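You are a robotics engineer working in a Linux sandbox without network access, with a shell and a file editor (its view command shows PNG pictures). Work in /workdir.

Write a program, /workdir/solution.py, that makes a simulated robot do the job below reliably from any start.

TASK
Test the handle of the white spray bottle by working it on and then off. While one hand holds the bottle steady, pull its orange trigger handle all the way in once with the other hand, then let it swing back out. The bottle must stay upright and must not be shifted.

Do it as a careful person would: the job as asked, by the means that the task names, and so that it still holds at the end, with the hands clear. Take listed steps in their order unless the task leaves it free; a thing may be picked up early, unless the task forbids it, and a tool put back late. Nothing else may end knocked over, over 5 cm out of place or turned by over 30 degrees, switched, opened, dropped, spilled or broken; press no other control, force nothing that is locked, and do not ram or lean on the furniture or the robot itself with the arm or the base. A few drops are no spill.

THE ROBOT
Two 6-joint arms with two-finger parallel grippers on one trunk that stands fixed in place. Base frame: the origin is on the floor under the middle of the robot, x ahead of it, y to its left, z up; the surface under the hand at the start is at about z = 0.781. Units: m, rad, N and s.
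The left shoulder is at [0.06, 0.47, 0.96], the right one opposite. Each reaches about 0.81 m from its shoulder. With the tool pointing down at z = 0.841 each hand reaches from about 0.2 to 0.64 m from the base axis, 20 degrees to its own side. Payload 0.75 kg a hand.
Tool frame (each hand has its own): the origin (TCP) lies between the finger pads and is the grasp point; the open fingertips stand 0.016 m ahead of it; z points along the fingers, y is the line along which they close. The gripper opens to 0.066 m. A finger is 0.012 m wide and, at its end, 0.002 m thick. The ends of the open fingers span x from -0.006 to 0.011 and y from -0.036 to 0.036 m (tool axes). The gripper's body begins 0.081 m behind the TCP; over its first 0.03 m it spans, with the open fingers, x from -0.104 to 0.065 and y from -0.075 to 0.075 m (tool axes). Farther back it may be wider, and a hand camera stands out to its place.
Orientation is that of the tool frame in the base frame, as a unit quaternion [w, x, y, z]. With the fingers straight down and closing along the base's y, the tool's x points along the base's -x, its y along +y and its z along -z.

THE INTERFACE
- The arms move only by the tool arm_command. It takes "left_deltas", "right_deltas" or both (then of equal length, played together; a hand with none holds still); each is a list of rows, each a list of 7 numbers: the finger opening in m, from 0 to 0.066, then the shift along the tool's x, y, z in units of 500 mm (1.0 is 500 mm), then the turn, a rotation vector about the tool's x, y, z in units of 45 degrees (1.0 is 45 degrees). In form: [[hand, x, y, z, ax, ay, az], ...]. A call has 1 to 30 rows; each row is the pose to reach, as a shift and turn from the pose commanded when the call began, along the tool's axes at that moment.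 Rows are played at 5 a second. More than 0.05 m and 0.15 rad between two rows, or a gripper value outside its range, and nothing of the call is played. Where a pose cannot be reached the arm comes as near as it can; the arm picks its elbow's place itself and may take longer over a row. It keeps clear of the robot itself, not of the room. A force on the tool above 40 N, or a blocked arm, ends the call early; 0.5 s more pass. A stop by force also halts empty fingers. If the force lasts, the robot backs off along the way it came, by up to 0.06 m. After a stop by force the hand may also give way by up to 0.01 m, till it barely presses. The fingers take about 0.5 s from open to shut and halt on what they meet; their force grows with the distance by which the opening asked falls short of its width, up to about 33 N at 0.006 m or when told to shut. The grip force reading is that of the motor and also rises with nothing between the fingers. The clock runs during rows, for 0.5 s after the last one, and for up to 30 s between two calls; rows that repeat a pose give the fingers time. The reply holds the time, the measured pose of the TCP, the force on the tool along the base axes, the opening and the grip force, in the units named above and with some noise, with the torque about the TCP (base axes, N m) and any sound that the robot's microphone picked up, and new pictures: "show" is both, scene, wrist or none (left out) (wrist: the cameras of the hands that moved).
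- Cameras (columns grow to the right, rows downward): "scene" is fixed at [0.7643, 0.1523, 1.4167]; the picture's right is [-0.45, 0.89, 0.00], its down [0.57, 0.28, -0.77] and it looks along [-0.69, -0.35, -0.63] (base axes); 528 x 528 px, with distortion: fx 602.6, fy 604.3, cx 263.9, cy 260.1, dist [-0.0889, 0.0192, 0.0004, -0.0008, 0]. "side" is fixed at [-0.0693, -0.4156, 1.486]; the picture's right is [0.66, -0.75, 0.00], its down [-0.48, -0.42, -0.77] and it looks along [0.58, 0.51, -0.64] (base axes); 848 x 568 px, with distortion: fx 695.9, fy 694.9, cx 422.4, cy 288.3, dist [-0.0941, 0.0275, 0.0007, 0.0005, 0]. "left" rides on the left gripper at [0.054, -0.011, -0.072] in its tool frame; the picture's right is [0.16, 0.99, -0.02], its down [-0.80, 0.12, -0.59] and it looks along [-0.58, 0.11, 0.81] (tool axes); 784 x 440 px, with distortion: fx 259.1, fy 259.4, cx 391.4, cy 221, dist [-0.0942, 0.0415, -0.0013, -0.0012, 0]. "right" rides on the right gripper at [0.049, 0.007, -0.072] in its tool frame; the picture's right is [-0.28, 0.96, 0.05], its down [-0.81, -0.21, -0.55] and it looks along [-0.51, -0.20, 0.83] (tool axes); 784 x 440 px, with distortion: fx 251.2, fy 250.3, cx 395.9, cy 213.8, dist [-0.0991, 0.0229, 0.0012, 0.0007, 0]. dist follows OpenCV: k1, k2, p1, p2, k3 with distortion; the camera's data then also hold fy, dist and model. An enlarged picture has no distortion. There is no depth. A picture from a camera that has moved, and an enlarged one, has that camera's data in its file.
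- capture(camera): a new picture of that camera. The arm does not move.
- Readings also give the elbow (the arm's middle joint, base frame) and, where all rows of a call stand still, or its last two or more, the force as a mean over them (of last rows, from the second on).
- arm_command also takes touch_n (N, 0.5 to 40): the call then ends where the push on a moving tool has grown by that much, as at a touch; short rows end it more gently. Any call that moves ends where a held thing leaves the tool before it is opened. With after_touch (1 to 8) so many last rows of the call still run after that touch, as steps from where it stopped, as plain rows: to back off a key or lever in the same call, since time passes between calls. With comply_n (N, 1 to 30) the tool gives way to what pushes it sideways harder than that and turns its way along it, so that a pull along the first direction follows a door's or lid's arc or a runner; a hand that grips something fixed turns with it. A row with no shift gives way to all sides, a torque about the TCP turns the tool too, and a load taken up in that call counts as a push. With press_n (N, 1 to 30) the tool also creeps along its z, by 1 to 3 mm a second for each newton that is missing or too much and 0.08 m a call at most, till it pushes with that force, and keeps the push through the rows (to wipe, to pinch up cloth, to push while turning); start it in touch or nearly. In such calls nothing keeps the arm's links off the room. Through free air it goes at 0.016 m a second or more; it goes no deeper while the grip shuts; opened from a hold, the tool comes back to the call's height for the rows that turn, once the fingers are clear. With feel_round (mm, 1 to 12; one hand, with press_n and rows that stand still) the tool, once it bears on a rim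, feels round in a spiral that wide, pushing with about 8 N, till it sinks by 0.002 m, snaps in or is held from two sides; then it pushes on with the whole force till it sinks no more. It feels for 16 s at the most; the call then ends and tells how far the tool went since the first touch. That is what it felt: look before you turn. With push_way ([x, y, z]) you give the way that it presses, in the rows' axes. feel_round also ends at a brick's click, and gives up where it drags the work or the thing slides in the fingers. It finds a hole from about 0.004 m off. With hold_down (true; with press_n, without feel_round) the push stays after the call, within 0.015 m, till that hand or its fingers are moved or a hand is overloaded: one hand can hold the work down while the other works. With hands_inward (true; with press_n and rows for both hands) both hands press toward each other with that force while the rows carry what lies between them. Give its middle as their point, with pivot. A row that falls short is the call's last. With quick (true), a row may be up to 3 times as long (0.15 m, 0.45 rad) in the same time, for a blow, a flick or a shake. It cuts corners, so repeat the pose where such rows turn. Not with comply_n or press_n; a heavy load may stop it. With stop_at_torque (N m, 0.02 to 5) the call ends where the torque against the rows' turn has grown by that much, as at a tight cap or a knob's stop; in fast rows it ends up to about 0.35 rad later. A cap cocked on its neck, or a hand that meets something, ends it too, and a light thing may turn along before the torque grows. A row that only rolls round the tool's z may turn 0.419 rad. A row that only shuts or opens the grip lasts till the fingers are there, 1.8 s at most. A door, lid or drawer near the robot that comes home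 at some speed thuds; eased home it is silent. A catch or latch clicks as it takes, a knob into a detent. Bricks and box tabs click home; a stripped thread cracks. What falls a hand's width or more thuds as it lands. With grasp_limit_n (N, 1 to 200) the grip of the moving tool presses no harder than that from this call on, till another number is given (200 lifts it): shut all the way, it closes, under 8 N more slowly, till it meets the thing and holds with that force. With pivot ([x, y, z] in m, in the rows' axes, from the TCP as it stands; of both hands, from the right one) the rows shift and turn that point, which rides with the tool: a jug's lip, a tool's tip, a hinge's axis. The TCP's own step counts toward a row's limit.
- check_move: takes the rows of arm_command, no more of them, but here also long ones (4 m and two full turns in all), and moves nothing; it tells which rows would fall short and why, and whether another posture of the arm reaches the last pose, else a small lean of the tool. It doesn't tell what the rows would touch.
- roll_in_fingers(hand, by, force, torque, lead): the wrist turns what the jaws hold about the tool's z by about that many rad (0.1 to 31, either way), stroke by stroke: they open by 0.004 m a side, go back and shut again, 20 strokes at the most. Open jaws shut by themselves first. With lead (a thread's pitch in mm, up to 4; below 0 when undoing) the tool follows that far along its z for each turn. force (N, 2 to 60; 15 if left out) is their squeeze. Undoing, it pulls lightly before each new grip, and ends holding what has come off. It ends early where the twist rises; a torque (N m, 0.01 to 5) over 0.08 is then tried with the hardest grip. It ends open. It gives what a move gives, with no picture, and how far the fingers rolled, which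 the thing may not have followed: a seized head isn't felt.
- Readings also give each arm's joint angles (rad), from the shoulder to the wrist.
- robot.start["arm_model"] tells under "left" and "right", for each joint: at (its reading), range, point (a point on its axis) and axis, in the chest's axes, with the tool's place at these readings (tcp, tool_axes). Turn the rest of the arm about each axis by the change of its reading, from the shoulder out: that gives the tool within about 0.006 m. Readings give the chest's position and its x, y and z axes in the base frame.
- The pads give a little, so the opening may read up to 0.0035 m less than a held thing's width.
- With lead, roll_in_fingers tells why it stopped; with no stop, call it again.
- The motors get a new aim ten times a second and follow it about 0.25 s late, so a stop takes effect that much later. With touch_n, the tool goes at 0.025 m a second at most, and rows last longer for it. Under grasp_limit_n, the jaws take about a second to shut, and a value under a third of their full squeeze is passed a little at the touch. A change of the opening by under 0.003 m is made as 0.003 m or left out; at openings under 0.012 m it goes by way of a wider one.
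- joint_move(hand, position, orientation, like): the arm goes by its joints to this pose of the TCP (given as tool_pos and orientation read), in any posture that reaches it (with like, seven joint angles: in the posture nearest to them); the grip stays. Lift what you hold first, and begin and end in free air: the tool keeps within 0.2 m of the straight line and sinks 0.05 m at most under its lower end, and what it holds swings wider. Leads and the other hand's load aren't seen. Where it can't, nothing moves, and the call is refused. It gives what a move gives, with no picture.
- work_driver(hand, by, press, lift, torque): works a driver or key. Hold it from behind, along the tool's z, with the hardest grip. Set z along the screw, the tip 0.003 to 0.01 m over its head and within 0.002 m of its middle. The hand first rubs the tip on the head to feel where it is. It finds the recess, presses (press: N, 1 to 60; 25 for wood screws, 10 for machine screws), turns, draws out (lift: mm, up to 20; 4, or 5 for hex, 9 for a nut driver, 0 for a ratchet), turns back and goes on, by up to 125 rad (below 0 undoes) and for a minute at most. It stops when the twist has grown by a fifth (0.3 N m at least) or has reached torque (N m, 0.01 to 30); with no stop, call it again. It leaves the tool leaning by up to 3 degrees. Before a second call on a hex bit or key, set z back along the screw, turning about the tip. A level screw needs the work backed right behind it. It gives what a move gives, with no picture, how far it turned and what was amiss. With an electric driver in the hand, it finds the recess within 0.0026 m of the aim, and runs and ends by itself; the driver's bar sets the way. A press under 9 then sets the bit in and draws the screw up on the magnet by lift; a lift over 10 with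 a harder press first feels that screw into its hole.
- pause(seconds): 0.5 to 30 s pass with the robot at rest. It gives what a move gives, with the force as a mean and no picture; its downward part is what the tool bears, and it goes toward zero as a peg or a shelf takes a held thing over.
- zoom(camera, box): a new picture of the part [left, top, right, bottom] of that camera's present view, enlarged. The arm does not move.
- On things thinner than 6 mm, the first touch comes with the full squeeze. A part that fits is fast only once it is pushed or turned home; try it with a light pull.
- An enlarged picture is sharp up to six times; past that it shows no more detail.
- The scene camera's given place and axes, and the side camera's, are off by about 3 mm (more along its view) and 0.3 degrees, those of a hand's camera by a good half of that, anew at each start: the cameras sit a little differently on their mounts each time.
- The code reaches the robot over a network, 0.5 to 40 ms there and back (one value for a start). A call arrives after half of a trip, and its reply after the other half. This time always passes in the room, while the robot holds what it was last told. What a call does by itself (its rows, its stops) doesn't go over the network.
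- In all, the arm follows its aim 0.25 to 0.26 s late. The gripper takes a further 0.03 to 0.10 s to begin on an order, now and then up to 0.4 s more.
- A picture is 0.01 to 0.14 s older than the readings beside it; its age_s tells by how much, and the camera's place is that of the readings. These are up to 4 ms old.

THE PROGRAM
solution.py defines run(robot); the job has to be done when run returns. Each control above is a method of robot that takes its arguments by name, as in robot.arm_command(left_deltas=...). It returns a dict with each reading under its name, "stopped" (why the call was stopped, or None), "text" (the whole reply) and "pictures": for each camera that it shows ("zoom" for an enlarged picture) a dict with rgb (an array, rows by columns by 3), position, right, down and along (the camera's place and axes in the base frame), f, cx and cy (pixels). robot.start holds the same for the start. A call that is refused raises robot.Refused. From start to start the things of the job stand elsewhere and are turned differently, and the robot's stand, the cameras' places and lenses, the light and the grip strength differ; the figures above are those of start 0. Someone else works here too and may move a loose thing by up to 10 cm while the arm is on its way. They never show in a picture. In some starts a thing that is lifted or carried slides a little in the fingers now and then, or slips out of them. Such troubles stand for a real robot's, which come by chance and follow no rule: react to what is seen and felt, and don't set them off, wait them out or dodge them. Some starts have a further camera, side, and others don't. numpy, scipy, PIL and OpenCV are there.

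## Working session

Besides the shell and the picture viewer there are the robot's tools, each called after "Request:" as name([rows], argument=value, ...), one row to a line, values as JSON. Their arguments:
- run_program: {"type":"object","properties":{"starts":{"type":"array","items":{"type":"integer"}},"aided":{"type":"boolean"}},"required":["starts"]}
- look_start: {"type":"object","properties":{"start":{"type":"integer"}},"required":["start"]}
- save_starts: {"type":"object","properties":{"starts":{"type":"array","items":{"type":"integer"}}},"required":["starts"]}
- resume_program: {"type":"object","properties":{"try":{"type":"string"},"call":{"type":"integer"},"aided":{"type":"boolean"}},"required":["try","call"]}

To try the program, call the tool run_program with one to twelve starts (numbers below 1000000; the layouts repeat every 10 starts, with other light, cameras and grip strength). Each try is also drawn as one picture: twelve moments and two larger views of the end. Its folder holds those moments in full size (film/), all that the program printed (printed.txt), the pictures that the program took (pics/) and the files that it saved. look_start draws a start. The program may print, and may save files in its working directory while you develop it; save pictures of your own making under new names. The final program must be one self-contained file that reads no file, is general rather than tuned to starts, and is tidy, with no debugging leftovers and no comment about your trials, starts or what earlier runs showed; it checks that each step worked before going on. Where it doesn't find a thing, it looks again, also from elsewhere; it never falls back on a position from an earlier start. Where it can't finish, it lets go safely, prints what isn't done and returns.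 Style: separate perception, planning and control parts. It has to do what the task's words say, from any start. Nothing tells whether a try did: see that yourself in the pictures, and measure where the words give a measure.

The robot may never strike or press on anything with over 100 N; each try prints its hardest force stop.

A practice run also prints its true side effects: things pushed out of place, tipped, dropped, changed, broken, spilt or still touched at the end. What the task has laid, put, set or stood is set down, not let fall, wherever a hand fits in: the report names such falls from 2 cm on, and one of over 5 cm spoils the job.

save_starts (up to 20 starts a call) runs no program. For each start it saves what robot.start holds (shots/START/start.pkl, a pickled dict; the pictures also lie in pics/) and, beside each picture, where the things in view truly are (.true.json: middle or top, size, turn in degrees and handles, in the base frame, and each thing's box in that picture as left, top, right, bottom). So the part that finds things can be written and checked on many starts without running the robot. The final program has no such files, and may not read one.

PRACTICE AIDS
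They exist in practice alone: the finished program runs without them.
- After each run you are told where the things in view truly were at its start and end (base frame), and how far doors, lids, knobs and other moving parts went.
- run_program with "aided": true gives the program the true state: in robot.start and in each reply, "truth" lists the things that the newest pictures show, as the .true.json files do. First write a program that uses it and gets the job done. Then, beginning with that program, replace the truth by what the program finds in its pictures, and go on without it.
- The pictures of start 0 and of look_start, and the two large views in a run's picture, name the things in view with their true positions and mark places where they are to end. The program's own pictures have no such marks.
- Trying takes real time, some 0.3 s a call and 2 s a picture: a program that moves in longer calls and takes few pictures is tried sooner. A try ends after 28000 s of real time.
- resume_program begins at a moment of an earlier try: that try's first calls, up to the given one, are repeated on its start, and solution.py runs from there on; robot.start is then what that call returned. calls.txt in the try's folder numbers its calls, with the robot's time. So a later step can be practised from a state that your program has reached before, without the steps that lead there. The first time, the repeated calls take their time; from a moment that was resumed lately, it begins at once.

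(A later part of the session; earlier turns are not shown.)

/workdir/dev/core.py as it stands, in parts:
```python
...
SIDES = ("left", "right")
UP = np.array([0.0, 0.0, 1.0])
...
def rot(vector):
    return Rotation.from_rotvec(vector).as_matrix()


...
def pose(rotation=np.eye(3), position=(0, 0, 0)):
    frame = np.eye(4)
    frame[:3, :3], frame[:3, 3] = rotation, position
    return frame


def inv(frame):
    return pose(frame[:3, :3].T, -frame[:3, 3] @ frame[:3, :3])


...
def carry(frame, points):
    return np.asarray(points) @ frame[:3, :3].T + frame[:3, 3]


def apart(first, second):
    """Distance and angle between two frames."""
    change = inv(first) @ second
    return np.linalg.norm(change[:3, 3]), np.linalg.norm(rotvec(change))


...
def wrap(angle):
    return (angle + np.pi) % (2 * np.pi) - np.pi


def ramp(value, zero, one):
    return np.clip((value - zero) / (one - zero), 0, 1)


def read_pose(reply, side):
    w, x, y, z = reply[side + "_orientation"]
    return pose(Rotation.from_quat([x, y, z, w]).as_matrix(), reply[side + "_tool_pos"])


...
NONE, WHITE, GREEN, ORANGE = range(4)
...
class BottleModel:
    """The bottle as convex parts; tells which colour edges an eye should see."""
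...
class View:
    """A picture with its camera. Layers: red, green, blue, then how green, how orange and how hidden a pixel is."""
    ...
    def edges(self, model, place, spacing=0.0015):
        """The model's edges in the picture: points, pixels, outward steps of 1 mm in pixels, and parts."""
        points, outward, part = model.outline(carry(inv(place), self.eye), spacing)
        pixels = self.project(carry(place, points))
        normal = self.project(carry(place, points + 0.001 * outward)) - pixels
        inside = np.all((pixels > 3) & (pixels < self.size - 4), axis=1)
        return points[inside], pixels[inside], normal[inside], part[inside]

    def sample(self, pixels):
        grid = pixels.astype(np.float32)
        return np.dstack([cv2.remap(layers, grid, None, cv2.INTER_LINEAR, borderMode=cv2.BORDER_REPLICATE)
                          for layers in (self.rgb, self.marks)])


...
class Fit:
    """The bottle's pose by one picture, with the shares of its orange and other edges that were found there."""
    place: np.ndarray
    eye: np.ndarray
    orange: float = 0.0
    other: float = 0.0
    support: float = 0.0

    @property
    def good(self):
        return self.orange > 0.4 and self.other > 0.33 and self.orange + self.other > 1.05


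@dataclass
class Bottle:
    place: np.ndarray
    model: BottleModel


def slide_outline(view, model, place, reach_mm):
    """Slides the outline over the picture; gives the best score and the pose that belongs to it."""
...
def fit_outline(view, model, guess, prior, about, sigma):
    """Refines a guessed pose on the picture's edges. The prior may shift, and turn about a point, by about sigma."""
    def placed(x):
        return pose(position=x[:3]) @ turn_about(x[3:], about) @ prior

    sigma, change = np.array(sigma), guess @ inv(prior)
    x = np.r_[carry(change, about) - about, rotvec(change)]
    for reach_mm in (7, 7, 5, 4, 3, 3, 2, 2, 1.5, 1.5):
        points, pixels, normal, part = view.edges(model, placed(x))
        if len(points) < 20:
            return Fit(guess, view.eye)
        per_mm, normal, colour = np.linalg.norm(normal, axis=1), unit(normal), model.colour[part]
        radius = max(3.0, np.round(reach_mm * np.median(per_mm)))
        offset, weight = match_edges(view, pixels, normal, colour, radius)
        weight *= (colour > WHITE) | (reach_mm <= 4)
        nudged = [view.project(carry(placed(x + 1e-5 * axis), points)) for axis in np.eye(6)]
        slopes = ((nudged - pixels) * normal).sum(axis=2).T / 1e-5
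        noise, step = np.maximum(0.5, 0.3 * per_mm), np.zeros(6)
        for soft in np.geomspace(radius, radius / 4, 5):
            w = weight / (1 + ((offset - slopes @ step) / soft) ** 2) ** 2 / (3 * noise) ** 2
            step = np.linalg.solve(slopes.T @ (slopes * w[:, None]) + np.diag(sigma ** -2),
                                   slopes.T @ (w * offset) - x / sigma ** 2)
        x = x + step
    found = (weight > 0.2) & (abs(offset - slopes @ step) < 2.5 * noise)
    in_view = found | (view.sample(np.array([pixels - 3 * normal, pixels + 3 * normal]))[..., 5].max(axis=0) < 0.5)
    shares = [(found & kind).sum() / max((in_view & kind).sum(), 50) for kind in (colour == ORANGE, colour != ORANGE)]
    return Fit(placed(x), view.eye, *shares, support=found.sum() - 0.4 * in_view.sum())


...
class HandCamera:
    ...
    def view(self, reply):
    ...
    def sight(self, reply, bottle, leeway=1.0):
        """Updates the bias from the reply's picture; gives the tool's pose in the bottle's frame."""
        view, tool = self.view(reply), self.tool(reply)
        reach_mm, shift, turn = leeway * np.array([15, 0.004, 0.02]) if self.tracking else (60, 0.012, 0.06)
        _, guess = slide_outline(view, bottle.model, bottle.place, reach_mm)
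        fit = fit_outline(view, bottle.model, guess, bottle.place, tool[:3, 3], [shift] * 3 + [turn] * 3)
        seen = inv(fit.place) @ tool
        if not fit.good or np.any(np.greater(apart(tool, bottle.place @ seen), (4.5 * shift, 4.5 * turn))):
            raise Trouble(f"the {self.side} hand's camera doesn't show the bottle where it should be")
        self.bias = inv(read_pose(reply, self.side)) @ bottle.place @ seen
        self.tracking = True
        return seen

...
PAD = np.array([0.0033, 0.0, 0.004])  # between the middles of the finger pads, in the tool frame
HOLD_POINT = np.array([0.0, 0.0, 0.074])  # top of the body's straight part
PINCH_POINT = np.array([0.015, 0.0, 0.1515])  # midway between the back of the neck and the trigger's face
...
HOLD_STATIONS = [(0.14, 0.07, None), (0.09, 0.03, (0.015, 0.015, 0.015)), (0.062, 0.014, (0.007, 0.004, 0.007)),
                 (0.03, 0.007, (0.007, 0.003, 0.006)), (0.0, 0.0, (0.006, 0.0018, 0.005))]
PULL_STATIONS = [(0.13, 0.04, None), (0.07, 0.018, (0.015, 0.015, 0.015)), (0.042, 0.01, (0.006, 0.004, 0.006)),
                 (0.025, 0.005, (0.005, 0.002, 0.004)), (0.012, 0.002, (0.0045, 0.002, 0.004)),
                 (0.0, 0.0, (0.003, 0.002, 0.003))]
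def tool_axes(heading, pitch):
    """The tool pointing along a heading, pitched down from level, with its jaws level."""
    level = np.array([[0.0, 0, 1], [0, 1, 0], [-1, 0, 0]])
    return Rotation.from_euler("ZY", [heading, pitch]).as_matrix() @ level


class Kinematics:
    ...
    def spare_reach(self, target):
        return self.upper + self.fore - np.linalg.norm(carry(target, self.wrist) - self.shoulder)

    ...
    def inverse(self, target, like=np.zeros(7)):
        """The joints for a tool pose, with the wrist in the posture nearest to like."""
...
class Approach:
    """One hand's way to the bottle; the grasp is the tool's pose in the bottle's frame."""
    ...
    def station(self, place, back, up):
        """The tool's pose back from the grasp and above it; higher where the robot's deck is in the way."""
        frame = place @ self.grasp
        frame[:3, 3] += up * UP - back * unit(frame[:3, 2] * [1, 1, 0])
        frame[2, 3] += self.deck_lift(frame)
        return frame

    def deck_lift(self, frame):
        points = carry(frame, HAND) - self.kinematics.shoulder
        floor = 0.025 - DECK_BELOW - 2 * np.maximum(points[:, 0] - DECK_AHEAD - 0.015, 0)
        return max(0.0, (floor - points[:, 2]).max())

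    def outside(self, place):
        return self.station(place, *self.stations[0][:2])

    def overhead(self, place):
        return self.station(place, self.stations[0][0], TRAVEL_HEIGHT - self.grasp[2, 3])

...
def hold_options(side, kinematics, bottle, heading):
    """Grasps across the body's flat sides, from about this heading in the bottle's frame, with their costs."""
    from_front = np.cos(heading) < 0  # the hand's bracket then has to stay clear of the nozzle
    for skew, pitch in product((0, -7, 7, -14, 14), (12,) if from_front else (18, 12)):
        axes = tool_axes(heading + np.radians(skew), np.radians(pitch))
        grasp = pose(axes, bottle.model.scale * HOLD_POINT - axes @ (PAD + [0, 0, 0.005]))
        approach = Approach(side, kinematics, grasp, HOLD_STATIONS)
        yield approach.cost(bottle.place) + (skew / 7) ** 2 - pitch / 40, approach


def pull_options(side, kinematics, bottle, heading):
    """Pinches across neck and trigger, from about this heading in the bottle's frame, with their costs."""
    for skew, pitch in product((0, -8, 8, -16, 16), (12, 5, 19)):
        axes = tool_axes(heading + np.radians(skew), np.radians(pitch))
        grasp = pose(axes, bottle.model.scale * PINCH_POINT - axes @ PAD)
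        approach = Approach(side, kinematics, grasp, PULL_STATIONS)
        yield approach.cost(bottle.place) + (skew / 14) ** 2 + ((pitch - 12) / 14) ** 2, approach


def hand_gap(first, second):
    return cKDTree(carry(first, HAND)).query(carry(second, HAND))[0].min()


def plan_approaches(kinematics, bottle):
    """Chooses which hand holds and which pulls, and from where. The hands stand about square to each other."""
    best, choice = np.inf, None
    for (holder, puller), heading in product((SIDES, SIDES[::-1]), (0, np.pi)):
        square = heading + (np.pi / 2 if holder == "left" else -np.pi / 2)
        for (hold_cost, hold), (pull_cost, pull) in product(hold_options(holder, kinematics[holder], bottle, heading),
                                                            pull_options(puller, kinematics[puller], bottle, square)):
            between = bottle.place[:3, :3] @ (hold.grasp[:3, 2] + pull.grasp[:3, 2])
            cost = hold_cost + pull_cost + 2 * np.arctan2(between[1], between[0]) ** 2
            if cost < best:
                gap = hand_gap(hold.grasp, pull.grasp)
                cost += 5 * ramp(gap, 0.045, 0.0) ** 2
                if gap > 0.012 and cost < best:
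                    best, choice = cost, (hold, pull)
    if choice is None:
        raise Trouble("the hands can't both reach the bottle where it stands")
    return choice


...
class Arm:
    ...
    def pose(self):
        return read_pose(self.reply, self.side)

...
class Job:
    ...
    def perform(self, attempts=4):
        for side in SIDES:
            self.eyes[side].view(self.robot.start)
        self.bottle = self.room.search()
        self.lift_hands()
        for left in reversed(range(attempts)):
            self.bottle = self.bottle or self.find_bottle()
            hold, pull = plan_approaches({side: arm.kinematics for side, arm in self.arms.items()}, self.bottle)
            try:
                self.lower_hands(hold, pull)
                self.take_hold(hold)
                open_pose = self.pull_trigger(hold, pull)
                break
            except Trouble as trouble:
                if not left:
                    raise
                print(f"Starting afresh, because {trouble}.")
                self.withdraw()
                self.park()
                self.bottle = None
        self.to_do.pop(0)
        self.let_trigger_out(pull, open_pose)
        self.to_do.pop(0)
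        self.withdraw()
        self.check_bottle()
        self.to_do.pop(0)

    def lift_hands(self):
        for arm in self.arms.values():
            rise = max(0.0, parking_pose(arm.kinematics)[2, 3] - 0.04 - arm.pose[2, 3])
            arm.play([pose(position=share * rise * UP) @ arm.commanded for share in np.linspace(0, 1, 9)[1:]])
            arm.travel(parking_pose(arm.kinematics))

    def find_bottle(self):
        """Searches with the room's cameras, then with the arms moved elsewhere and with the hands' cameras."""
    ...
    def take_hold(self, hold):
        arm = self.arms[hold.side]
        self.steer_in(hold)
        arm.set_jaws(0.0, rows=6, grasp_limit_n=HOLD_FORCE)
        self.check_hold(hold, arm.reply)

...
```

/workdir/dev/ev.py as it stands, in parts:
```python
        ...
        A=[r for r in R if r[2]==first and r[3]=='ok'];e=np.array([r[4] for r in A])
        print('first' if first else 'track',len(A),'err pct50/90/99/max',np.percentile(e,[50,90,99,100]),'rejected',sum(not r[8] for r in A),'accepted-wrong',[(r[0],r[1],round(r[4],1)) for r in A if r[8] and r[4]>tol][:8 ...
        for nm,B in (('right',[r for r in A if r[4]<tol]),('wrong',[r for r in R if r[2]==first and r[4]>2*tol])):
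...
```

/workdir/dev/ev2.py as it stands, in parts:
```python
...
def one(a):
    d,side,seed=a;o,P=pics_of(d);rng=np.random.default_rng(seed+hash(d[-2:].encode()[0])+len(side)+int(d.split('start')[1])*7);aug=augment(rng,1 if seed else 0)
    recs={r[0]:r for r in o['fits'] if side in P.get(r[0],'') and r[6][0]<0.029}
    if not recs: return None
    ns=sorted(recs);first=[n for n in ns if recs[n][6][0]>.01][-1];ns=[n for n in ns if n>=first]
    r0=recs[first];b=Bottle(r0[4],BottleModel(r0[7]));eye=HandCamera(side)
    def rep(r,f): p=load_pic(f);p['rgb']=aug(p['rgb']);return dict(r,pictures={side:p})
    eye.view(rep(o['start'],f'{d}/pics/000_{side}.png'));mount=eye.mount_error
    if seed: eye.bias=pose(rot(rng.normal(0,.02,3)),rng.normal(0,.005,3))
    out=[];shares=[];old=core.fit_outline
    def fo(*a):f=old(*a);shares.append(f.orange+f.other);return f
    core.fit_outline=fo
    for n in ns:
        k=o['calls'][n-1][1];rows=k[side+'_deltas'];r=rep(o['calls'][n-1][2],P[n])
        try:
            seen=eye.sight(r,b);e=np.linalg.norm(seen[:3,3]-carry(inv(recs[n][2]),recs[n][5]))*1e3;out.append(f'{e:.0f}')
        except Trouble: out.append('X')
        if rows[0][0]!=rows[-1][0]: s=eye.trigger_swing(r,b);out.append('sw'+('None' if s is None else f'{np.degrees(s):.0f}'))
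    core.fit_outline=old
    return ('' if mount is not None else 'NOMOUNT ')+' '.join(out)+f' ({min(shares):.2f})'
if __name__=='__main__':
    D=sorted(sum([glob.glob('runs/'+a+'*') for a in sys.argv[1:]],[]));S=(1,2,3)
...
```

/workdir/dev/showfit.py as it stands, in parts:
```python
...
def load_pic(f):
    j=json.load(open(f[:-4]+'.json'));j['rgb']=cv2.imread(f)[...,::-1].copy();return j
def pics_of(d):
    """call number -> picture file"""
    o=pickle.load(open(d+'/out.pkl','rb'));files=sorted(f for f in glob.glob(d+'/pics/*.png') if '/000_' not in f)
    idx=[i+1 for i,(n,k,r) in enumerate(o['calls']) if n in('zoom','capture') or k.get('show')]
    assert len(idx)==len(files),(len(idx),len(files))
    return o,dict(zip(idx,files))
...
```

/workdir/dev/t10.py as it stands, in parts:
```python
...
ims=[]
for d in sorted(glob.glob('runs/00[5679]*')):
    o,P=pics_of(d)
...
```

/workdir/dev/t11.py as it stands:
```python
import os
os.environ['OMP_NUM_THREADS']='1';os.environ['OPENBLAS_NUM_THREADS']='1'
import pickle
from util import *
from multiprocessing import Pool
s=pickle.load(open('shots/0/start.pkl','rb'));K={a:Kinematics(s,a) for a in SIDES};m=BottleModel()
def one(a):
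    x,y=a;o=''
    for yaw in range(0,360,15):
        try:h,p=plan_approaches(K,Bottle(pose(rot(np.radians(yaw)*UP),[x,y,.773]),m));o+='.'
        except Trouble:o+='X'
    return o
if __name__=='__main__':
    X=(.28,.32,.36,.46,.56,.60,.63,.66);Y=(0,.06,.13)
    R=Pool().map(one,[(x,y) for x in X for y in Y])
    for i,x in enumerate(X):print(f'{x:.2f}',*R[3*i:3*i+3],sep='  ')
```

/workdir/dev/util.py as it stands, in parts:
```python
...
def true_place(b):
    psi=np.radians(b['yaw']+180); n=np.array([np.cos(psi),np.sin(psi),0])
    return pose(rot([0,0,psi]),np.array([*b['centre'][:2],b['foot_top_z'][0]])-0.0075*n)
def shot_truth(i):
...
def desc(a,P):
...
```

View /workdir/runs/010_start4343/film.png

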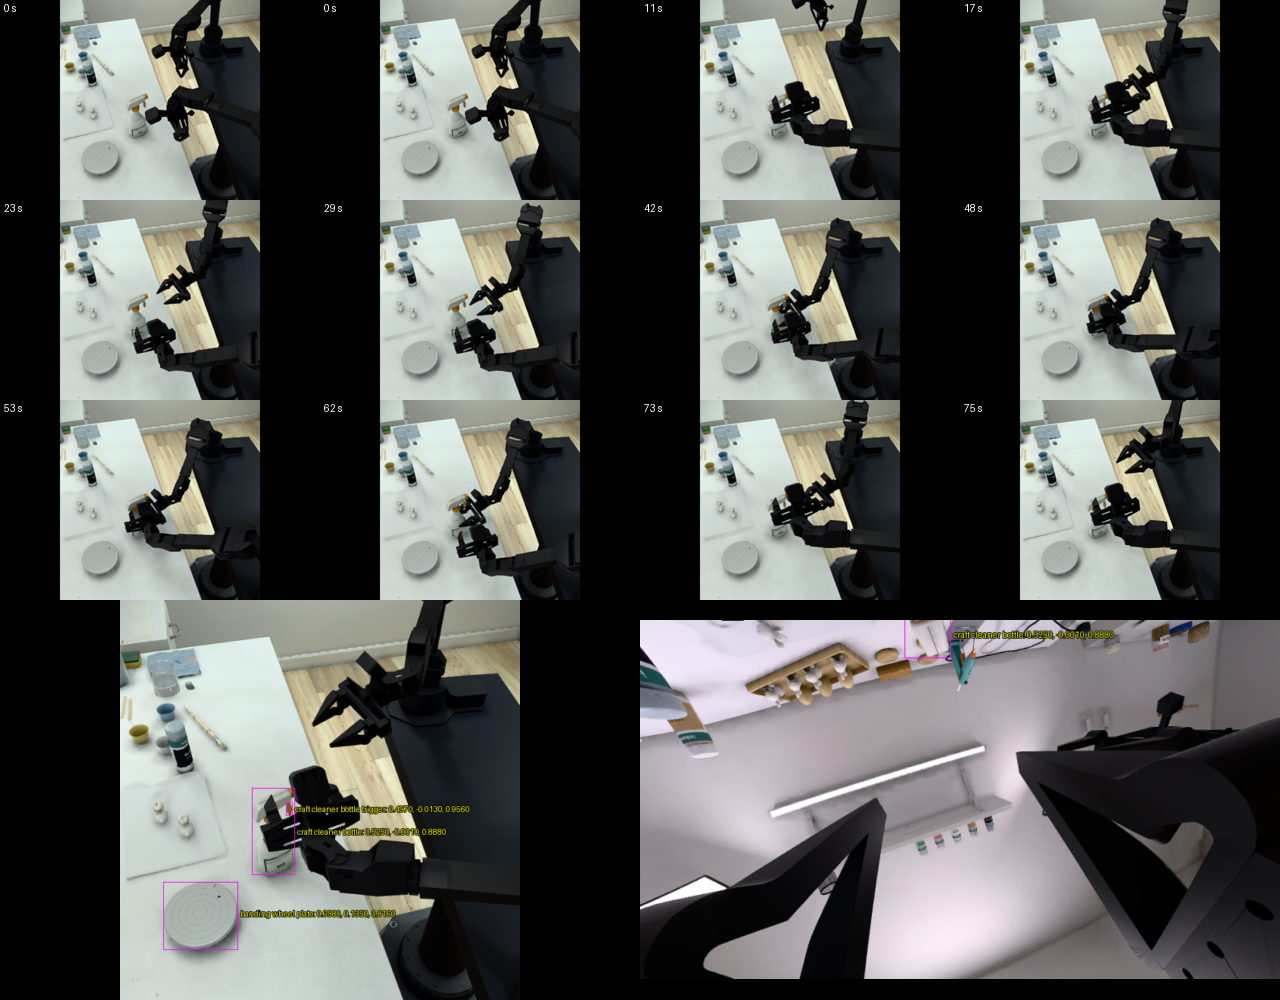

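```bash
cd /workdir && cat > dev/t12.py <<'E'
from t11 import *
np.set_printoptions(precision=2)
print(K['left'].low,K['left'].high)
for x,y,yaw in ((.36,0,180),(.32,0,0),(.56,.13,0),(.56,.13,90)):
    b=Bottle(pose(rot(np.radians(yaw)*UP),[x,y,.773]),m);print(x,y,yaw)
    hd=0 if yaw<=90 else np.pi
    for holder,puller in (SIDES[::-1],):
        sq=hd+(np.pi/2 if holder=='left' else -np.pi/2)
        for nm,opts in (('hold',hold_options(holder,K[holder],b,hd)),('pull',pull_options(puller,K[puller],b,sq))):
            for c,a in list(opts)[-4::3]:
                k=a.kinematics;g=b.place@a.grasp
                print('  ',nm,desc(a,b.place),f'{c:.1f} deck {a.deck_lift(g):.3f} spare {k.spare_reach(g):.3f} {k.spare_reach(a.outside(b.place)):.3f} {k.spare_reach(a.overhead(b.place)):.3f}',k.inverse(a.outside(b.place))[4:])
E
python dev/t12.py
```

```text
[-3.05 -1.82  0.    0.03 -3.05 -1.83 -3.05] [3.05 1.22 0.   3.11 3.05 2.2  3.05]
0.36 0 180
   hold r h-7 b173 p12 inf deck 0.006 spare 0.097 0.092 0.049 [ 1.86 -1.63 -0.98]
   hold r h14 b-166 p12 inf deck 0.006 spare 0.168 0.218 0.162 [ 1.59 -1.31 -0.71]
   pull l h-106 b74 p19 1.6 deck 0.000 spare 0.162 0.192 0.134 [-1.77 -1.27  0.97]
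   pull l h-74 b106 p19 1.6 deck 0.000 spare 0.236 0.341 0.258 [-0.97 -0.71  0.61]
0.32 0 0
   hold r h-14 b-14 p18 inf deck 0.039 spare 0.082 0.050 0.003 [ 2.   -1.78 -1.1 ]
   hold r h14 b14 p12 inf deck 0.043 spare 0.175 0.212 0.157 [ 1.67 -1.37 -0.72]
   pull l h-106 b-106 p19 1.6 deck 0.000 spare 0.170 0.201 0.142 [-1.76 -1.26  0.96]
   pull l h-74 b-74 p19 1.6 deck 0.000 spare 0.242 0.349 0.263 [-0.93 -0.7   0.58]
0.56 0.13 0
   hold r h-14 b-14 p18 inf deck 0.000 spare -0.113 -0.098 -0.135 [-1.26  1.57  1.55]
   hold r h14 b14 p12 inf deck 0.000 spare -0.026 0.063 0.022 [ 1.52 -0.98 -1.16]
   pull l h-106 b-106 p19 inf deck 0.000 spare 0.016 -0.003 -0.044 [ 1.25  1.82 -1.55]
   pull l h-74 b-74 p19 1.6 deck 0.000 spare 0.117 0.172 0.117 [-1.66 -1.1   1.04]
0.56 0.13 90
   hold r h76 b-14 p18 inf deck 0.000 spare -0.005 0.106 0.054 [-1.41 -0.72  1.08]
   hold r h104 b14 p12 inf deck 0.000 spare -0.078 -0.036 -0.071 [ 1.36  1.39 -1.54]
   pull l h-16 b-106 p19 1.6 deck 0.000 spare 0.188 0.293 0.220 [ 1.02 -0.69 -0.68]
   pull l h16 b-74 p19 1.6 deck 0.000 spare 0.112 0.144 0.092 [ 1.78 -1.27 -1.08]
```

```bash
cd /workdir && python - <<'E'
s=open('dev/core.py').read()
a=s.index("HOLD_POINT = ");b=s.index("\n",a)+1
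s=s[:a]+'''# Ways to hold the body: pitch in degrees, height, how far the pads stay short of its middle, and cost. From the front,
# the hand's bracket has to clear the nozzle. The steepest ways are for a bottle that stands close to the deck.
HOLDS_FROM_BEHIND = [(18, 0.074, 0.005, 0.0), (12, 0.074, 0.005, 0.15), (26, 0.08, 0.016, 5.0)]
HOLDS_FROM_FRONT = [(12, 0.074, 0.005, 0.15), (18, 0.08, 0.016, 5.0)]
'''+s[b:]
a=s.index("    from_front = np.cos(heading) < 0");b=s.index("def pull_options")
s=s[:a]+'''    ways = HOLDS_FROM_BEHIND if np.cos(heading) > 0 else HOLDS_FROM_FRONT
    for skew, (pitch, height, short, cost) in product((0, -7, 7, -14, 14), ways):
        axes = tool_axes(heading + np.radians(skew), np.radians(pitch))
        grasp = pose(axes, bottle.model.scale * height * UP - axes @ (PAD + [0, 0, short]))
        approach = Approach(side, kinematics, grasp, HOLD_STATIONS)
        yield approach.cost(bottle.place) + (skew / 7) ** 2 + cost, approach


'''+s[b:]
open('dev/core.py','w').write(s)
E
sed -i 's/X=(.28,.32,.36,.46,.56,.60,.63,.66);Y=(0,.06,.13)/X=(.30,.32,.34,.36,.5,.56);Y=(0,.06,.1)/' dev/t11.py; python dev/t11.py
cat > dev/exp3.py <<'E'

_run2 = run
def run(robot):
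    t = [t for t in robot.start['truth'] if t['name'] == 'craft cleaner bottle'][0]
    mode = MODES[min(MODES, key=lambda k: abs(k[0] - t['centre'][0]) + abs(k[1] - t['yaw']) / 100)]
    G = globals(); ho, po, pl = hold_options, pull_options, plan_approaches
    skew = lambda a, h: abs(np.degrees(wrap(np.arctan2(a.grasp[1, 2], a.grasp[0, 2]) - h)))
    if mode == 'steep':
        del HOLDS_FROM_BEHIND[:-1], HOLDS_FROM_FRONT[:-1]
    else:
        G['hold_options'] = lambda *a: [(c, p) for c, p in ho(*a) if skew(p, a[3]) > 13]
        G['pull_options'] = lambda *a: [(c, p) for c, p in po(*a) if skew(p, a[3]) > 15]
    def plan(*a):
        r = pl(*a); print(mode, [(p.side, round(np.degrees(np.arctan2(p.grasp[1, 2], p.grasp[0, 2]))), round(-np.degrees(np.arcsin(p.grasp[2, 2])))) for p in r], round(hand_gap(r[0].grasp, r[1].grasp), 3)); return r
    G['plan_approaches'] = plan
    _run2(robot)
MODES = {(0.549, -150): 'steep', (0.47, -13): 'steep', (0.493, 57): 'skew', (0.556, 133): 'skew'}
E
cat dev/core.py dev/tail.py dev/exp3.py > solution.py
```

```text
0.30  XXX......XXXXXXX......XX  XXX......XXXXXXXX.....XX  XXX......XXXXXXXX.....XX
0.32  XX.......XXXXXXX.......X  XX.......XXXXXXX.......X  XX.......XXXXXXX.......X
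0.34  ..........XXXXX.........  ..........XXXXX.........  ..........XXXXX.........
0.36  ...........XXX..........  ...........XXX..........  ...........XXX..........
0.50  ........................  ........................  ........................
0.56  ........................  ........................  ......X.................
```

Request:
run_program(starts=[44,35,48,22], aided=true)

```text
start 44: the program ran to its end; ended at 77 s after 39 calls; force stops 0; side effects: none; picture: runs/011_start44/film.png
truly, at the start (base frame, m): craft cleaner bottle middle [0.549, 0.005, 0.885], turned -150.0 degrees; craft cleaner bottle trigger middle [0.575, 0.02, 0.953], turned to -0.0 degrees (shut 0.0, open 20.0); banding wheel plate middle [0.694, 0.123, 0.813], turned to 0.0 degrees (shut 0.0, open 360.0)
truly, at the end (base frame, m): craft cleaner bottle middle [0.551, 0.008, 0.885], turned -149.0 degrees; craft cleaner bottle trigger middle [0.577, 0.024, 0.953], turned to -0.0 degrees (shut 0.0, open 20.0); banding wheel plate middle [0.694, 0.123, 0.813], turned to 0.0 degrees (shut 0.0, open 360.0); banding wheel middle [0.694, 0.123, 0.789], turned -127.0 degrees; craft dryer middle [0.775, 0.291, 0.801], turned -134.0 degrees; craft dryer switch middle [0.815, 0.309, 0.821], slid to 0.0 (shut 0.0, open 0.012)
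truly, parts that move: craft cleaner bottle trigger turns from 0 (shut) to 20 (open) degrees: -0 at the start, -0 to 20 on the way, -0 at the end; banding wheel plate turns from 0 (shut) to 360 (open) degrees: 0 at the start, 0 to 0 on the way, 0 at the end; craft dryer switch slides from 0 (shut) to 12 (open) mm: 0 at the start, 0 to 0 on the way, 0 at the end
steep [('right', 0, 26), ('left', -106, 12)] 0.016
Done: the trigger was pulled in once and has swung back out.

start 35: the program ran to its end; ended at 9 s after 7 calls; force stops 0; side effects: none; picture: runs/011_start35/film.png
truly, at the start (base frame, m): craft cleaner bottle middle [0.47, 0.009, 0.897], turned -13.0 degrees; craft cleaner bottle trigger middle [0.44, 0.017, 0.965], turned to -0.0 degrees (shut 0.0, open 20.0); large paint bottle cap middle [0.643, -0.328, 0.923], turned -107.0 degrees; bunny figurine middle [0.635, -0.102, 0.814], turned 95.0 degrees; large paint bottle middle [0.643, -0.328, 0.856], turned -107.0 degrees; lower palette sheet middle [0.675, -0.136, 0.785], its own corners [[0.541, -0.012, 0.787], [0.579, -0.274, 0.785], [0.802, -0.255, 0.785], [0.769, 0.023, 0.791]], 100% lying open; upper palette sheet middle [0.68, -0.142, 0.786], its own corners [[0.541, -0.018, 0.787], [0.598, -0.297, 0.791], [0.81, -0.268, 0.79], [0.767, 0.021, 0.791]], 100% lying open; bunny figurine middle [0.7, -0.155, 0.814], turned 96.0 degrees; banding wheel plate middle [0.655, 0.272, 0.825], turned to 0.0 degrees (shut 0.0, open 360.0); banding wheel middle [0.655, 0.272, 0.801], turned -73.0 degrees; wide flat paintbrush middle [0.58, -0.513, 0.79], turned 67.0 degrees
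truly, at the end (base frame, m): craft cleaner bottle middle [0.47, 0.009, 0.897], turned -13.0 degrees; craft cleaner bottle trigger middle [0.44, 0.017, 0.965], turned to -0.0 degrees (shut 0.0, open 20.0); large paint bottle cap middle [0.643, -0.328, 0.923], turned -107.0 degrees
truly, parts that move: craft cleaner bottle trigger turns from 0 (shut) to 20 (open) degrees: -0 at the start, -0 to -0 on the way, -0 at the end; banding wheel plate turns from 0 (shut) to 360 (open) degrees: 0 at the start, 0 to 0 on the way, 0 at the end
Stopped, because the hands can't both reach the bottle where it stands. Not done: pull the trigger all the way in with the bottle held; let the trigger swing out; leave the bottle standing in its place.

start 48: the program ran to its end; ended at 71 s after 39 calls; force stops 0; side effects: none; picture: runs/011_start48/film.png
truly, at the start (base frame, m): craft cleaner bottle middle [0.493, -0.018, 0.883], turned 57.0 degrees; craft cleaner bottle trigger middle [0.476, -0.044, 0.951], turned to -0.0 degrees (shut 0.0, open 20.0)
truly, at the end (base frame, m): craft cleaner bottle middle [0.494, -0.019, 0.883], turned 65.0 degrees; craft cleaner bottle trigger middle [0.481, -0.047, 0.951], turned to -0.0 degrees (shut 0.0, open 20.0); bunny figurine middle [0.767, -0.198, 0.801], turned 91.0 degrees
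truly, parts that move: craft cleaner bottle trigger turns from 0 (shut) to 20 (open) degrees: -0 at the start, -0 to 20 on the way, -0 at the end; banding wheel plate turns from 0 (shut) to 360 (open) degrees: 0 at the start, 0 to 0 on the way, 0 at the end
skew [('right', -166, 12), ('left', 74, 12)] 0.014
Done: the trigger was pulled in once and has swung back out.

start 22: the program ran to its end; ended at 70 s after 39 calls; force stops 0; side effects: none; picture: runs/011_start22/film.png
truly, at the start (base frame, m): craft cleaner bottle middle [0.556, -0.015, 0.898], turned 133.0 degrees; craft cleaner bottle trigger middle [0.578, -0.037, 0.966], turned to -0.0 degrees (shut 0.0, open 20.0)
truly, at the end (base frame, m): craft cleaner bottle middle [0.556, -0.014, 0.898], turned 129.0 degrees; craft cleaner bottle trigger middle [0.575, -0.038, 0.966], turned to -0.0 degrees (shut 0.0, open 20.0); banding wheel plate middle [0.647, 0.076, 0.826], turned to 0.0 degrees (shut 0.0, open 360.0); banding wheel middle [0.647, 0.076, 0.802], turned -34.0 degrees; bunny figurine middle [0.684, -0.236, 0.816], turned 94.0 degrees; craft dryer middle [0.69, 0.282, 0.814], turned -131.0 degrees; craft dryer switch middle [0.729, 0.301, 0.834], slid to 0.0 (shut 0.0, open 0.012); large paint bottle cap middle [0.686, -0.462, 0.924], turned -109.0 degrees; lower palette sheet middle [0.724, -0.271, 0.786], its own corners [[0.593, -0.144, 0.788], [0.623, -0.407, 0.786], [0.847, -0.394, 0.786], [0.821, -0.115, 0.792]], 100% lying open; upper palette sheet middle [0.728, -0.278, 0.787], its own corners [[0.592, -0.15, 0.788], [0.642, -0.43, 0.792], [0.854, -0.407, 0.791], [0.82, -0.117, 0.792]], 100% lying open; bunny figurine middle [0.747, -0.292, 0.816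], turned 95.0 degrees
truly, parts that move: craft cleaner bottle trigger turns from 0 (shut) to 20 (open) degrees: -0 at the start, -0 to 20 on the way, -0 at the end; banding wheel plate turns from 0 (shut) to 360 (open) degrees: 0 at the start, 0 to 0 on the way, 0 at the end; craft dryer switch slides from 0 (shut) to 12 (open) mm: 0 at the start, 0 to 0 on the way, 0 at the end; glue gun trigger turns from 0 (shut) to 22 (open) degrees: -0 at the start, -0 to -0 on the way, -0 at the end; glue gun switch slides from 0 (shut) to 10 (open) mm: 0 at the start, 0 to 0 on the way, 0 at the end
skew [('left', -14, 12), ('right', 106, 12)] 0.023
Done: the trigger was pulled in once and has swung back out.
```

```bash
cd /workdir && cp dev/core.py solution.py; python dev/rep.py 011
```

```text
011_start22 n39 t70 minfit 0.68/0.50 | 24 HOLD l w53.2 g13: c0,0,0 p0,0,1 y0 t0 T-0 | 29: c0,0,0 p0,0,0 y0 t0 T-0 | 30 SQ w44.2 g33 click sw19.4: c0,0,0 p-1,-2,1 y-3 t0 T20 | 31 OPEN sw0.0: c-1,1,0 p-2,-1,1 y-4 t1 T-0 | END c-1,1,0 p-1,-3,0 y-4 t0 T-0
011_start35 n7 t9 minfit 0.00/0.00 |  | END c0,0,0 p0,0,0 y0 t0 T-0
011_start44 n39 t76 minfit 0.73/0.50 | 24 HOLD r w49.6 g13: c0,1,1 p0,0,1 y0 t0 T-0 | 30 SQ w42.2 g32 click sw19.1: c0,2,1 p-2,4,2 y2 t2 T20 | 31 OPEN sw0.0: c0,1,1 p-4,1,3 y1 t2 T-0 | END c3,2,0 p4,2,1 y1 t0 T-0
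011_start48 n39 t71 minfit 0.63/0.61 | 24 HOLD r w53.1 g13: c0,1,0 p-1,1,0 y0 t0 T-0 | 30 SQ w44.5 g32 click sw20.0: c1,2,0 p0,5,0 y5 t1 T20 | 31 OPEN sw0.0: c3,2,1 p4,6,0 y8 t1 T-0 | END c0,1,0 p-1,5,0 y8 t0 T-0
```

```bash
cd /workdir && sed -i 's/(12, 0.074, 0.005, 0.15), (18, 0.08, 0.016, 5.0)\]/(12, 0.074, 0.005, 0.15), (12, 0.081, 0.004, 5.0)]/; s/The steepest ways are for/The last ways are for/' dev/core.py && sed -i 's/X=(.30,.32,.34,.36,.5,.56);Y=(0,.06,.1)/X=(.33,.34,.35,.36,.37);Y=(-.04,0,.04)/' dev/t11.py && python dev/t11.py; python - <<'E'
import sys;sys.path.insert(0,'/workdir/dev')
from t11 import *
for i in range(10):
    P=true_place(shot_truth(i));out=set();rng=np.random.default_rng(i)
    for _ in range(6):
        Q=pose(position=rng.normal(0,.007,3))@P@pose(rot(rng.normal(0,.02)*UP));h,p=plan_approaches(K,Bottle(Q,m))
        f=lambda a:f'{a.side[0]}{np.degrees(np.arctan2(a.grasp[1,2],a.grasp[0,2])):.0f}p{-np.degrees(np.arcsin(a.grasp[2,2])):.0f}'
        out.add(f'{f(h)} z{h.grasp[2,3]*1e3:.0f} {f(p)}')
    print(i,sorted(out))
E
```

```text
0.33  XX.......XXXXXXX.......X  XX.......XXXXXXX.......X  XX.......XXXXXXX.......X
0.34  ..........X...X.........  ..........X...X.........  ..........X...X.........
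0.35  ........................  ........................  ........................
0.36  ........................  ........................  ........................
0.37  ........................  ........................  ........................
0 ['r0p12 z79 l-98p19']
1 ['r0p12 z79 l-98p19']
2 ['l0p12 z79 r90p12']
3 ['r180p12 z79 l82p12']
4 ['r0p12 z79 l-90p12', 'r0p12 z79 l-90p19']
5 ['l180p12 z79 r-82p12']
6 ['l0p12 z79 r90p19', 'l0p18 z80 r90p12']
7 ['l0p12 z79 r98p19']
8 ['r180p12 z79 l82p12']
9 ['r180p12 z79 l82p12']
```

```bash
cd /workdir && cat > dev/t13.py <<'E'
from t11 import *
from showfit import load_pic
cams={}
for d in glob.glob('runs/0*')+glob.glob('shots/*'):
    try: st=pickle.load(open(d+'/start.pkl','rb')) if 'shots' in d else pickle.load(open(d+'/out.pkl','rb'))['start']
    except Exception: continue
    for side in SIDES:
        v=View(load_pic(f'{d}/pics/000_{side}.png'),True);v.frame=inv(read_pose(st,side))@v.frame;cams[(d.split('start')[-1].split('/')[-1],side)]=v
print(len(cams),'f',np.percentile([v.focal[0] for v in cams.values()],[0,10,50,90,100]),'tilt',np.percentile([np.degrees(np.arcsin(-v.frame[0,2])) for v in cams.values()],[0,10,50,90,100]),{tuple(v.size) for v in cams.values()})
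b=Bottle(pose(position=[.5,0,.78]),m)
def run_(name,g,stations):
    a=Approach('left',K['left'],g,stations);rows=[]
    for back,up,_ in stations:
        n=[]
        for key,v in cams.items():
            f0=v.frame;v.frame=a.station(b.place,back,up-.004)@f0
            _,px,nm,part=v.edges(m,b.place);free=v.sample(px[None])[0,:,5]<.5;o=m.colour[part]==ORANGE
            n.append(((free&o).sum(),(free&~o).sum()));v.frame=f0
        n=np.array(n);rows.append(f'{back}: {np.sort(n[:,0])[[0,1,2,5,10]]} o{n[:,1].min()}')
    print(name,*rows,sep=' | ')
for hd,ways in ((0,HOLDS_FROM_BEHIND[:2]),(np.pi,HOLDS_FROM_FRONT[:1])):
    for pitch,h,short,_ in ways:
        ax=tool_axes(hd,np.radians(pitch));run_(f'hold {hd:.0f} p{pitch}',pose(ax,h*UP-ax@(PAD+[0,0,short])),HOLD_STATIONS)
for hd in (-98,82):
    ax=tool_axes(np.radians(hd),np.radians(19));run_(f'pull {hd}',pose(ax,PINCH_POINT-ax@PAD),PULL_STATIONS[::5])
E
python dev/t13.py | sed 's/  */ /g'
```

```text
82 f [197.6 214.7 244.7 274.6 372.2] tilt [29.7 31.5 35. 38.7 40.8] {(np.int64(784), np.int64(440))}
hold 0 p18 | 0.14: [80 80 80 81 81] o93 | 0.09: [86 86 88 90 94] o137 | 0.062: [73 80 83 87 89] o143 | 0.03: [85 86 86 88 89] o118 | 0.0: [13 27 44 55 63] o72
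hold 0 p12 | 0.14: [82 82 82 82 83] o84 | 0.09: [86 87 89 91 94] o132 | 0.062: [78 81 83 85 88] o131 | 0.03: [79 80 83 85 87] o123 | 0.0: [34 55 66 67 72] o72
hold 3 p12 | 0.14: [162 162 162 162 163] o70 | 0.09: [156 158 161 163 171] o115 | 0.062: [152 164 165 167 177] o115 | 0.03: [104 112 117 131 146] o106 | 0.0: [34 55 66 71 81] o78
pull -98 | 0.13: [227 243 244 245 246] o99 | 0.0: [203 209 213 217 219] o75
pull 82 | 0.13: [232 234 234 235 235] o89 | 0.0: [200 204 206 207 212] o72
```

```bash
cd /workdir && python - <<'E'
s=open('dev/core.py').read()
s=s.replace('''    orange: float = 0.0
    other: float = 0.0
    support: float = 0.0

    @property
    def good(self):
        return self.orange > 0.4 and self.other > 0.33 and self.orange + self.other > 1.05
''','''    orange: float = 0.0
    other: float = 0.0
    support: float = 0.0
    shows_top: bool = True

    @property
    def good(self):
        return self.orange > 0.4 and self.other > 0.33 and self.orange + self.other > 1.05

    @property
    def good_up_close(self):
        """Close to the body, the orange parts may be out of the picture."""
        return self.good or (not self.shows_top and self.other > 0.36)
''')
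s=s.replace("    return Fit(placed(x), view.eye, *shares, support=found.sum() - 0.4 * in_view.sum())","""    return Fit(placed(x), view.eye, *shares, support=found.sum() - 0.4 * in_view.sum(),
               shows_top=(in_view & (colour == ORANGE)).sum() >= 50)""")
s=s.replace("""        if not fit.good or np.any(np.greater(apart(tool""","""        good = fit.good_up_close if self.tracking else fit.good
        if not good or np.any(np.greater(apart(tool""")
# other ways on a retry
s=s.replace('''def plan_approaches(kinematics, bottle):
    """Chooses which hand holds and which pulls, and from where. The hands stand about square to each other."""
''','''def plan_approaches(kinematics, bottle, tried=()):
    """Chooses which hand holds and which pulls, and from where; ways that were tried in vain count as worse.

    The hands stand about square to each other.
    """
''')
s=s.replace('''                cost += 5 * ramp(gap, 0.045, 0.0) ** 2
''','''                repeats = sum(np.allclose(way.grasp, old.grasp, atol=0.004) for way in (hold, pull) for old in tried)
                cost += 5 * ramp(gap, 0.045, 0.0) ** 2 + 0.5 * repeats
''')
s=s.replace('''        self.lift_hands()
        for left in reversed(range(attempts)):
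            self.bottle = self.bottle or self.find_bottle()
            hold, pull = plan_approaches({side: arm.kinematics for side, arm in self.arms.items()}, self.bottle)
''','''        self.lift_hands()
        kinematics, tried = {side: arm.kinematics for side, arm in self.arms.items()}, []
        for left in reversed(range(attempts)):
            self.bottle = self.bottle or self.find_bottle()
            hold, pull = plan_approaches(kinematics, self.bottle, tried)
            tried += [hold, pull]
''')
open('dev/core.py','w').write(s)
E
cat > dev/t14.py <<'E'
from ev2 import *
def one(d):
    o,P=pics_of(d);n=[i for i,(nm,k,r) in enumerate(o['calls']) if 'grasp_limit_n' in k]
    if not n: return []
    rec=[r for r in o['fits'] if r[0]==n[0]][0];m=BottleModel(rec[7]);pic=load_pic(P[n[0]]);v=View(pic,True);v.frame=rec[1]
    _,px,_,part=v.edges(m,rec[2]);rows=px[m.colour[part]==ORANGE][:,1];out=[];rng=np.random.default_rng(1)
    for cut in (rows.min()-15,np.percentile(rows,25),np.percentile(rows,50)):
        v=View(dict(pic,rgb=pic['rgb'][:int(cut)+4]),True);v.frame=rec[1];prior=pose(position=rng.normal(0,.001,3))@rec[4]
        _,g=slide_outline(v,m,prior,15);f=fit_outline(v,m,g,prior,rec[5],[.004]*3+[.02]*3)
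        out.append([*abs(carry(inv(f.place),rec[5])-carry(inv(rec[2]),rec[5]))*1e3,f.other,f.good_up_close])
    return out
if __name__=='__main__':
    R=np.array(sum(Pool().map(one,sorted(glob.glob('runs/00[5679]*')+glob.glob('runs/01*'))),[]));np.set_printoptions(precision=2)
    print(len(R),'accepted',R[:,4].sum(),'err p90',np.percentile(R[:,:3],90,axis=0),'max',R[:,:3].max(0),'other',np.sort(R[:,3])[:8])
E
python dev/t14.py
```

```text
87 accepted 87.0 err p90 [1.13 0.25 1.59] max [2.56 0.7  3.03] other [0.58 0.58 0.59 0.6  0.61 0.63 0.64 0.64]
```

```bash
cd /workdir && cp dev/core.py solution.py && python -m pyflakes solution.py 2>&1 | head; awk 'length>120{print FILENAME": "FNR": "length}' solution.py; sed -n '/^class Job/,$p' solution.py
```

```text
python3.13: No module named pyflakes
class Job:
    """The steps of the job, each with its check."""

    def __init__(self, robot):
        self.robot = robot
        self.arms = {side: Arm(robot, side) for side in SIDES}
        self.eyes = {side: HandCamera(side) for side in SIDES}
        self.room = FixedCameras(robot)
        self.bottle = None
        self.lowered = []  # approaches whose hands are down by the bottle, the holding one first
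        self.to_do = ["pull the trigger all the way in with the bottle held", "let the trigger swing out",
                      "leave the bottle standing in its place"]

    def perform(self, attempts=4):
        for side in SIDES:
            self.eyes[side].view(self.robot.start)
        self.bottle = self.room.search()
        self.lift_hands()
        kinematics, tried = {side: arm.kinematics for side, arm in self.arms.items()}, []
        for left in reversed(range(attempts)):
            self.bottle = self.bottle or self.find_bottle()
            hold, pull = plan_approaches(kinematics, self.bottle, tried)
            tried += [hold, pull]
            try:
                self.lower_hands(hold, pull)
                self.take_hold(hold)
                open_pose = self.pull_trigger(hold, pull)
                break
            except Trouble as trouble:
                if not left:
                    raise
                print(f"Starting afresh, because {trouble}.")
                self.withdraw()
                self.park()
                self.bottle = None
        self.to_do.pop(0)
        self.let_trigger_out(pull, open_pose)
        self.to_do.pop(0)
        self.withdraw()
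        self.check_bottle()
        self.to_do.pop(0)

    def lift_hands(self):
        for arm in self.arms.values():
            rise = max(0.0, parking_pose(arm.kinematics)[2, 3] - 0.04 - arm.pose[2, 3])
            arm.play([pose(position=share * rise * UP) @ arm.commanded for share in np.linspace(0, 1, 9)[1:]])
            arm.travel(parking_pose(arm.kinematics))

    def find_bottle(self):
        """Searches with the room's cameras, then with the arms moved elsewhere and with the hands' cameras."""
        bottle = self.room.search()
        for lookouts in zip(*(lookout_poses(arm.kinematics) for arm in self.arms.values())):
            if bottle:
                break
            for arm, lookout in zip(self.arms.values(), lookouts):
                arm.travel(lookout)
            bottle = self.room.search()
            for side, arm in self.arms.items():
                if not bottle:
                    arm.rest(2, look=True)
                    self.eyes[side].forget()
                    bottle = self.eyes[side].search(arm.reply)
            self.park()
        if not bottle:
            raise Trouble("no camera shows the spray bottle standing upright")
        return bottle

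    def park(self):
        for arm in self.arms.values():
            arm.travel(parking_pose(arm.kinematics))

    def confirm_place(self):
        """Stops if the room's cameras show the bottle somewhere else; the arms may also just hide it."""
        now = self.room.look_at(self.bottle.place) or self.room.search()
        if now and np.any(np.greater(apart(now.place, self.bottle.place), (0.02, 0.12))):
            raise Trouble("the bottle has been moved")

    def lower_hands(self, hold, pull):
        """Brings both hands down beside the bottle, until each sees it with its own camera."""
        place = self.bottle.place
        for approach in sorted((hold, pull), key=lambda way: -abs(way.overhead(place)[1, 3])):
            self.arms[approach.side].travel(approach.overhead(place))
        for approach in (hold, pull):
            self.confirm_place()
            self.lowered.append(approach)
            self.eyes[approach.side].forget()
            self.arms[approach.side].travel(approach.outside(place))
        self.confirm_place()
        for side in (pull.side, hold.side):
            self.arms[side].rest(2, look=True)
            self.sight(side)

    def sight(self, side):
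        """The tool's pose in the bottle's frame, from a second picture if the first won't do."""
        arm, eye = self.arms[side], self.eyes[side]
        try:
            return eye.sight(arm.reply, self.bottle)
        except Trouble:
            arm.rest(look=True)
            return eye.sight(arm.reply, self.bottle, leeway=1.5)

    def steer_in(self, approach):
        """Goes from station to station, leaving each only once the hand's camera shows that it is on course."""
        arm, eye, place = self.arms[approach.side], self.eyes[approach.side], self.bottle.place
        for back, up, allowed in approach.stations[1:]:
            goal = approach.station(place, back, up)
            for patience in (1, 1, 1, 1, 1.2, 1.2, 1.4, 1.4, 1.6, 1.6):
                arm.glide(goal @ inv(eye.bias), look=True)
                miss = inv(goal) @ place @ self.sight(approach.side)
                if np.all(abs(np.r_[miss[:3, 3], rotvec(miss)]) < patience * np.r_[allowed, 0.05, 0.05, 0.04]):
                    break
            else:
                raise Trouble(f"the {approach.side} hand can't be lined up with the bottle")

    def check_hold(self, hold, reply):
        if not BODY_WIDTH[0] < reply[hold.side + "_width"] / self.bottle.model.scale < BODY_WIDTH[1]:
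            raise Trouble(f"the bottle's body isn't between the fingers of the {hold.side} hand")

    def take_hold(self, hold):
        arm = self.arms[hold.side]
        self.steer_in(hold)
        arm.set_jaws(0.0, rows=6, grasp_limit_n=HOLD_FORCE)
        self.check_hold(hold, arm.reply)

    def pull_trigger(self, hold, pull):
        """Shuts the jaws over neck and trigger, and gives the pose that the hand had while open.

        The hand follows by half the stroke, so that the rear finger stays on the neck without dragging it.
        """
        arm, eye = self.arms[pull.side], self.eyes[pull.side]
        self.steer_in(pull)
        self.check_hold(hold, arm.reply)
        open_pose = arm.pose
        touch, home = self.bottle.model.scale * PINCH_STROKE
        follow = pose(position=[0, np.sign(pull.grasp[0, 1]) * (home - touch) / 2, 0])
        arm.work_jaws(home - 0.014, open_pose @ follow, (touch, home))
        swing = eye.trigger_swing(arm.reply, self.bottle, expected=TRIGGER_STROKE)
        seen_home = swing is not None and swing > 0.85 * TRIGGER_STROKE
        seen_short = swing is not None and swing < 0.75 * TRIGGER_STROKE
        felt_home = -0.006 < arm.width - home < 0.007
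        if seen_short or not (seen_home or felt_home):
            raise Trouble("the trigger didn't go all the way in")
        return open_pose

    def let_trigger_out(self, pull, open_pose):
        arm, eye = self.arms[pull.side], self.eyes[pull.side]
        arm.work_jaws(OPEN, open_pose, (arm.width, arm.width + np.ptp(PINCH_STROKE)))
        for _ in range(3):
            swing = eye.trigger_swing(arm.reply, self.bottle, expected=0.0)
            if swing is not None and swing < 0.2 * TRIGGER_STROKE:
                return
            self.back_off(pull)
            arm.rest(look=True)
        raise Trouble("the trigger wasn't seen to swing back out")

    def back_off(self, approach):
        """Opens the hand and draws it straight back from the bottle."""
        arm, eye = self.arms[approach.side], self.eyes[approach.side]
        arm.set_jaws(OPEN, rows=1 if arm.opening == OPEN else 6)
        tool = eye.tool(arm.reply)
        way = (tool[:3, 3] - approach.outside(self.bottle.place)[:3, 3]) @ tool[:3, 2]
        if way > 0.02:
            arm.glide(pose(position=-way * tool[:3, 2]) @ arm.pose)

    def withdraw(self):
        """Takes the hands away and up, the holding one last."""
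        while self.lowered:
            approach = self.lowered.pop()
            self.back_off(approach)
            self.arms[approach.side].travel(approach.overhead(self.bottle.place))

    def check_bottle(self):
        now = self.room.look_at(self.bottle.place)
        if not now:
            self.park()
            now = self.find_bottle()
        if apart(now.place, self.bottle.place)[0] > 0.03:
            raise Trouble("the bottle isn't where it was")

    def give_up(self):
        """Lets go and clears the bottle as far as that still works."""
        while self.lowered:
            try:
                self.withdraw()
            except (Trouble, self.robot.Refused) as trouble:
                print(f"A hand couldn't be taken fully clear: {trouble}.")


def run(robot):
    job = Job(robot)
    try:
        job.perform()
    except (Trouble, robot.Refused) as trouble:
        job.give_up()
        print(f"Stopped, because {trouble}. Not done: {'; '.join(job.to_do)}.")
    else:
        print("Done: the trigger was pulled in once and has swung back out.")
```

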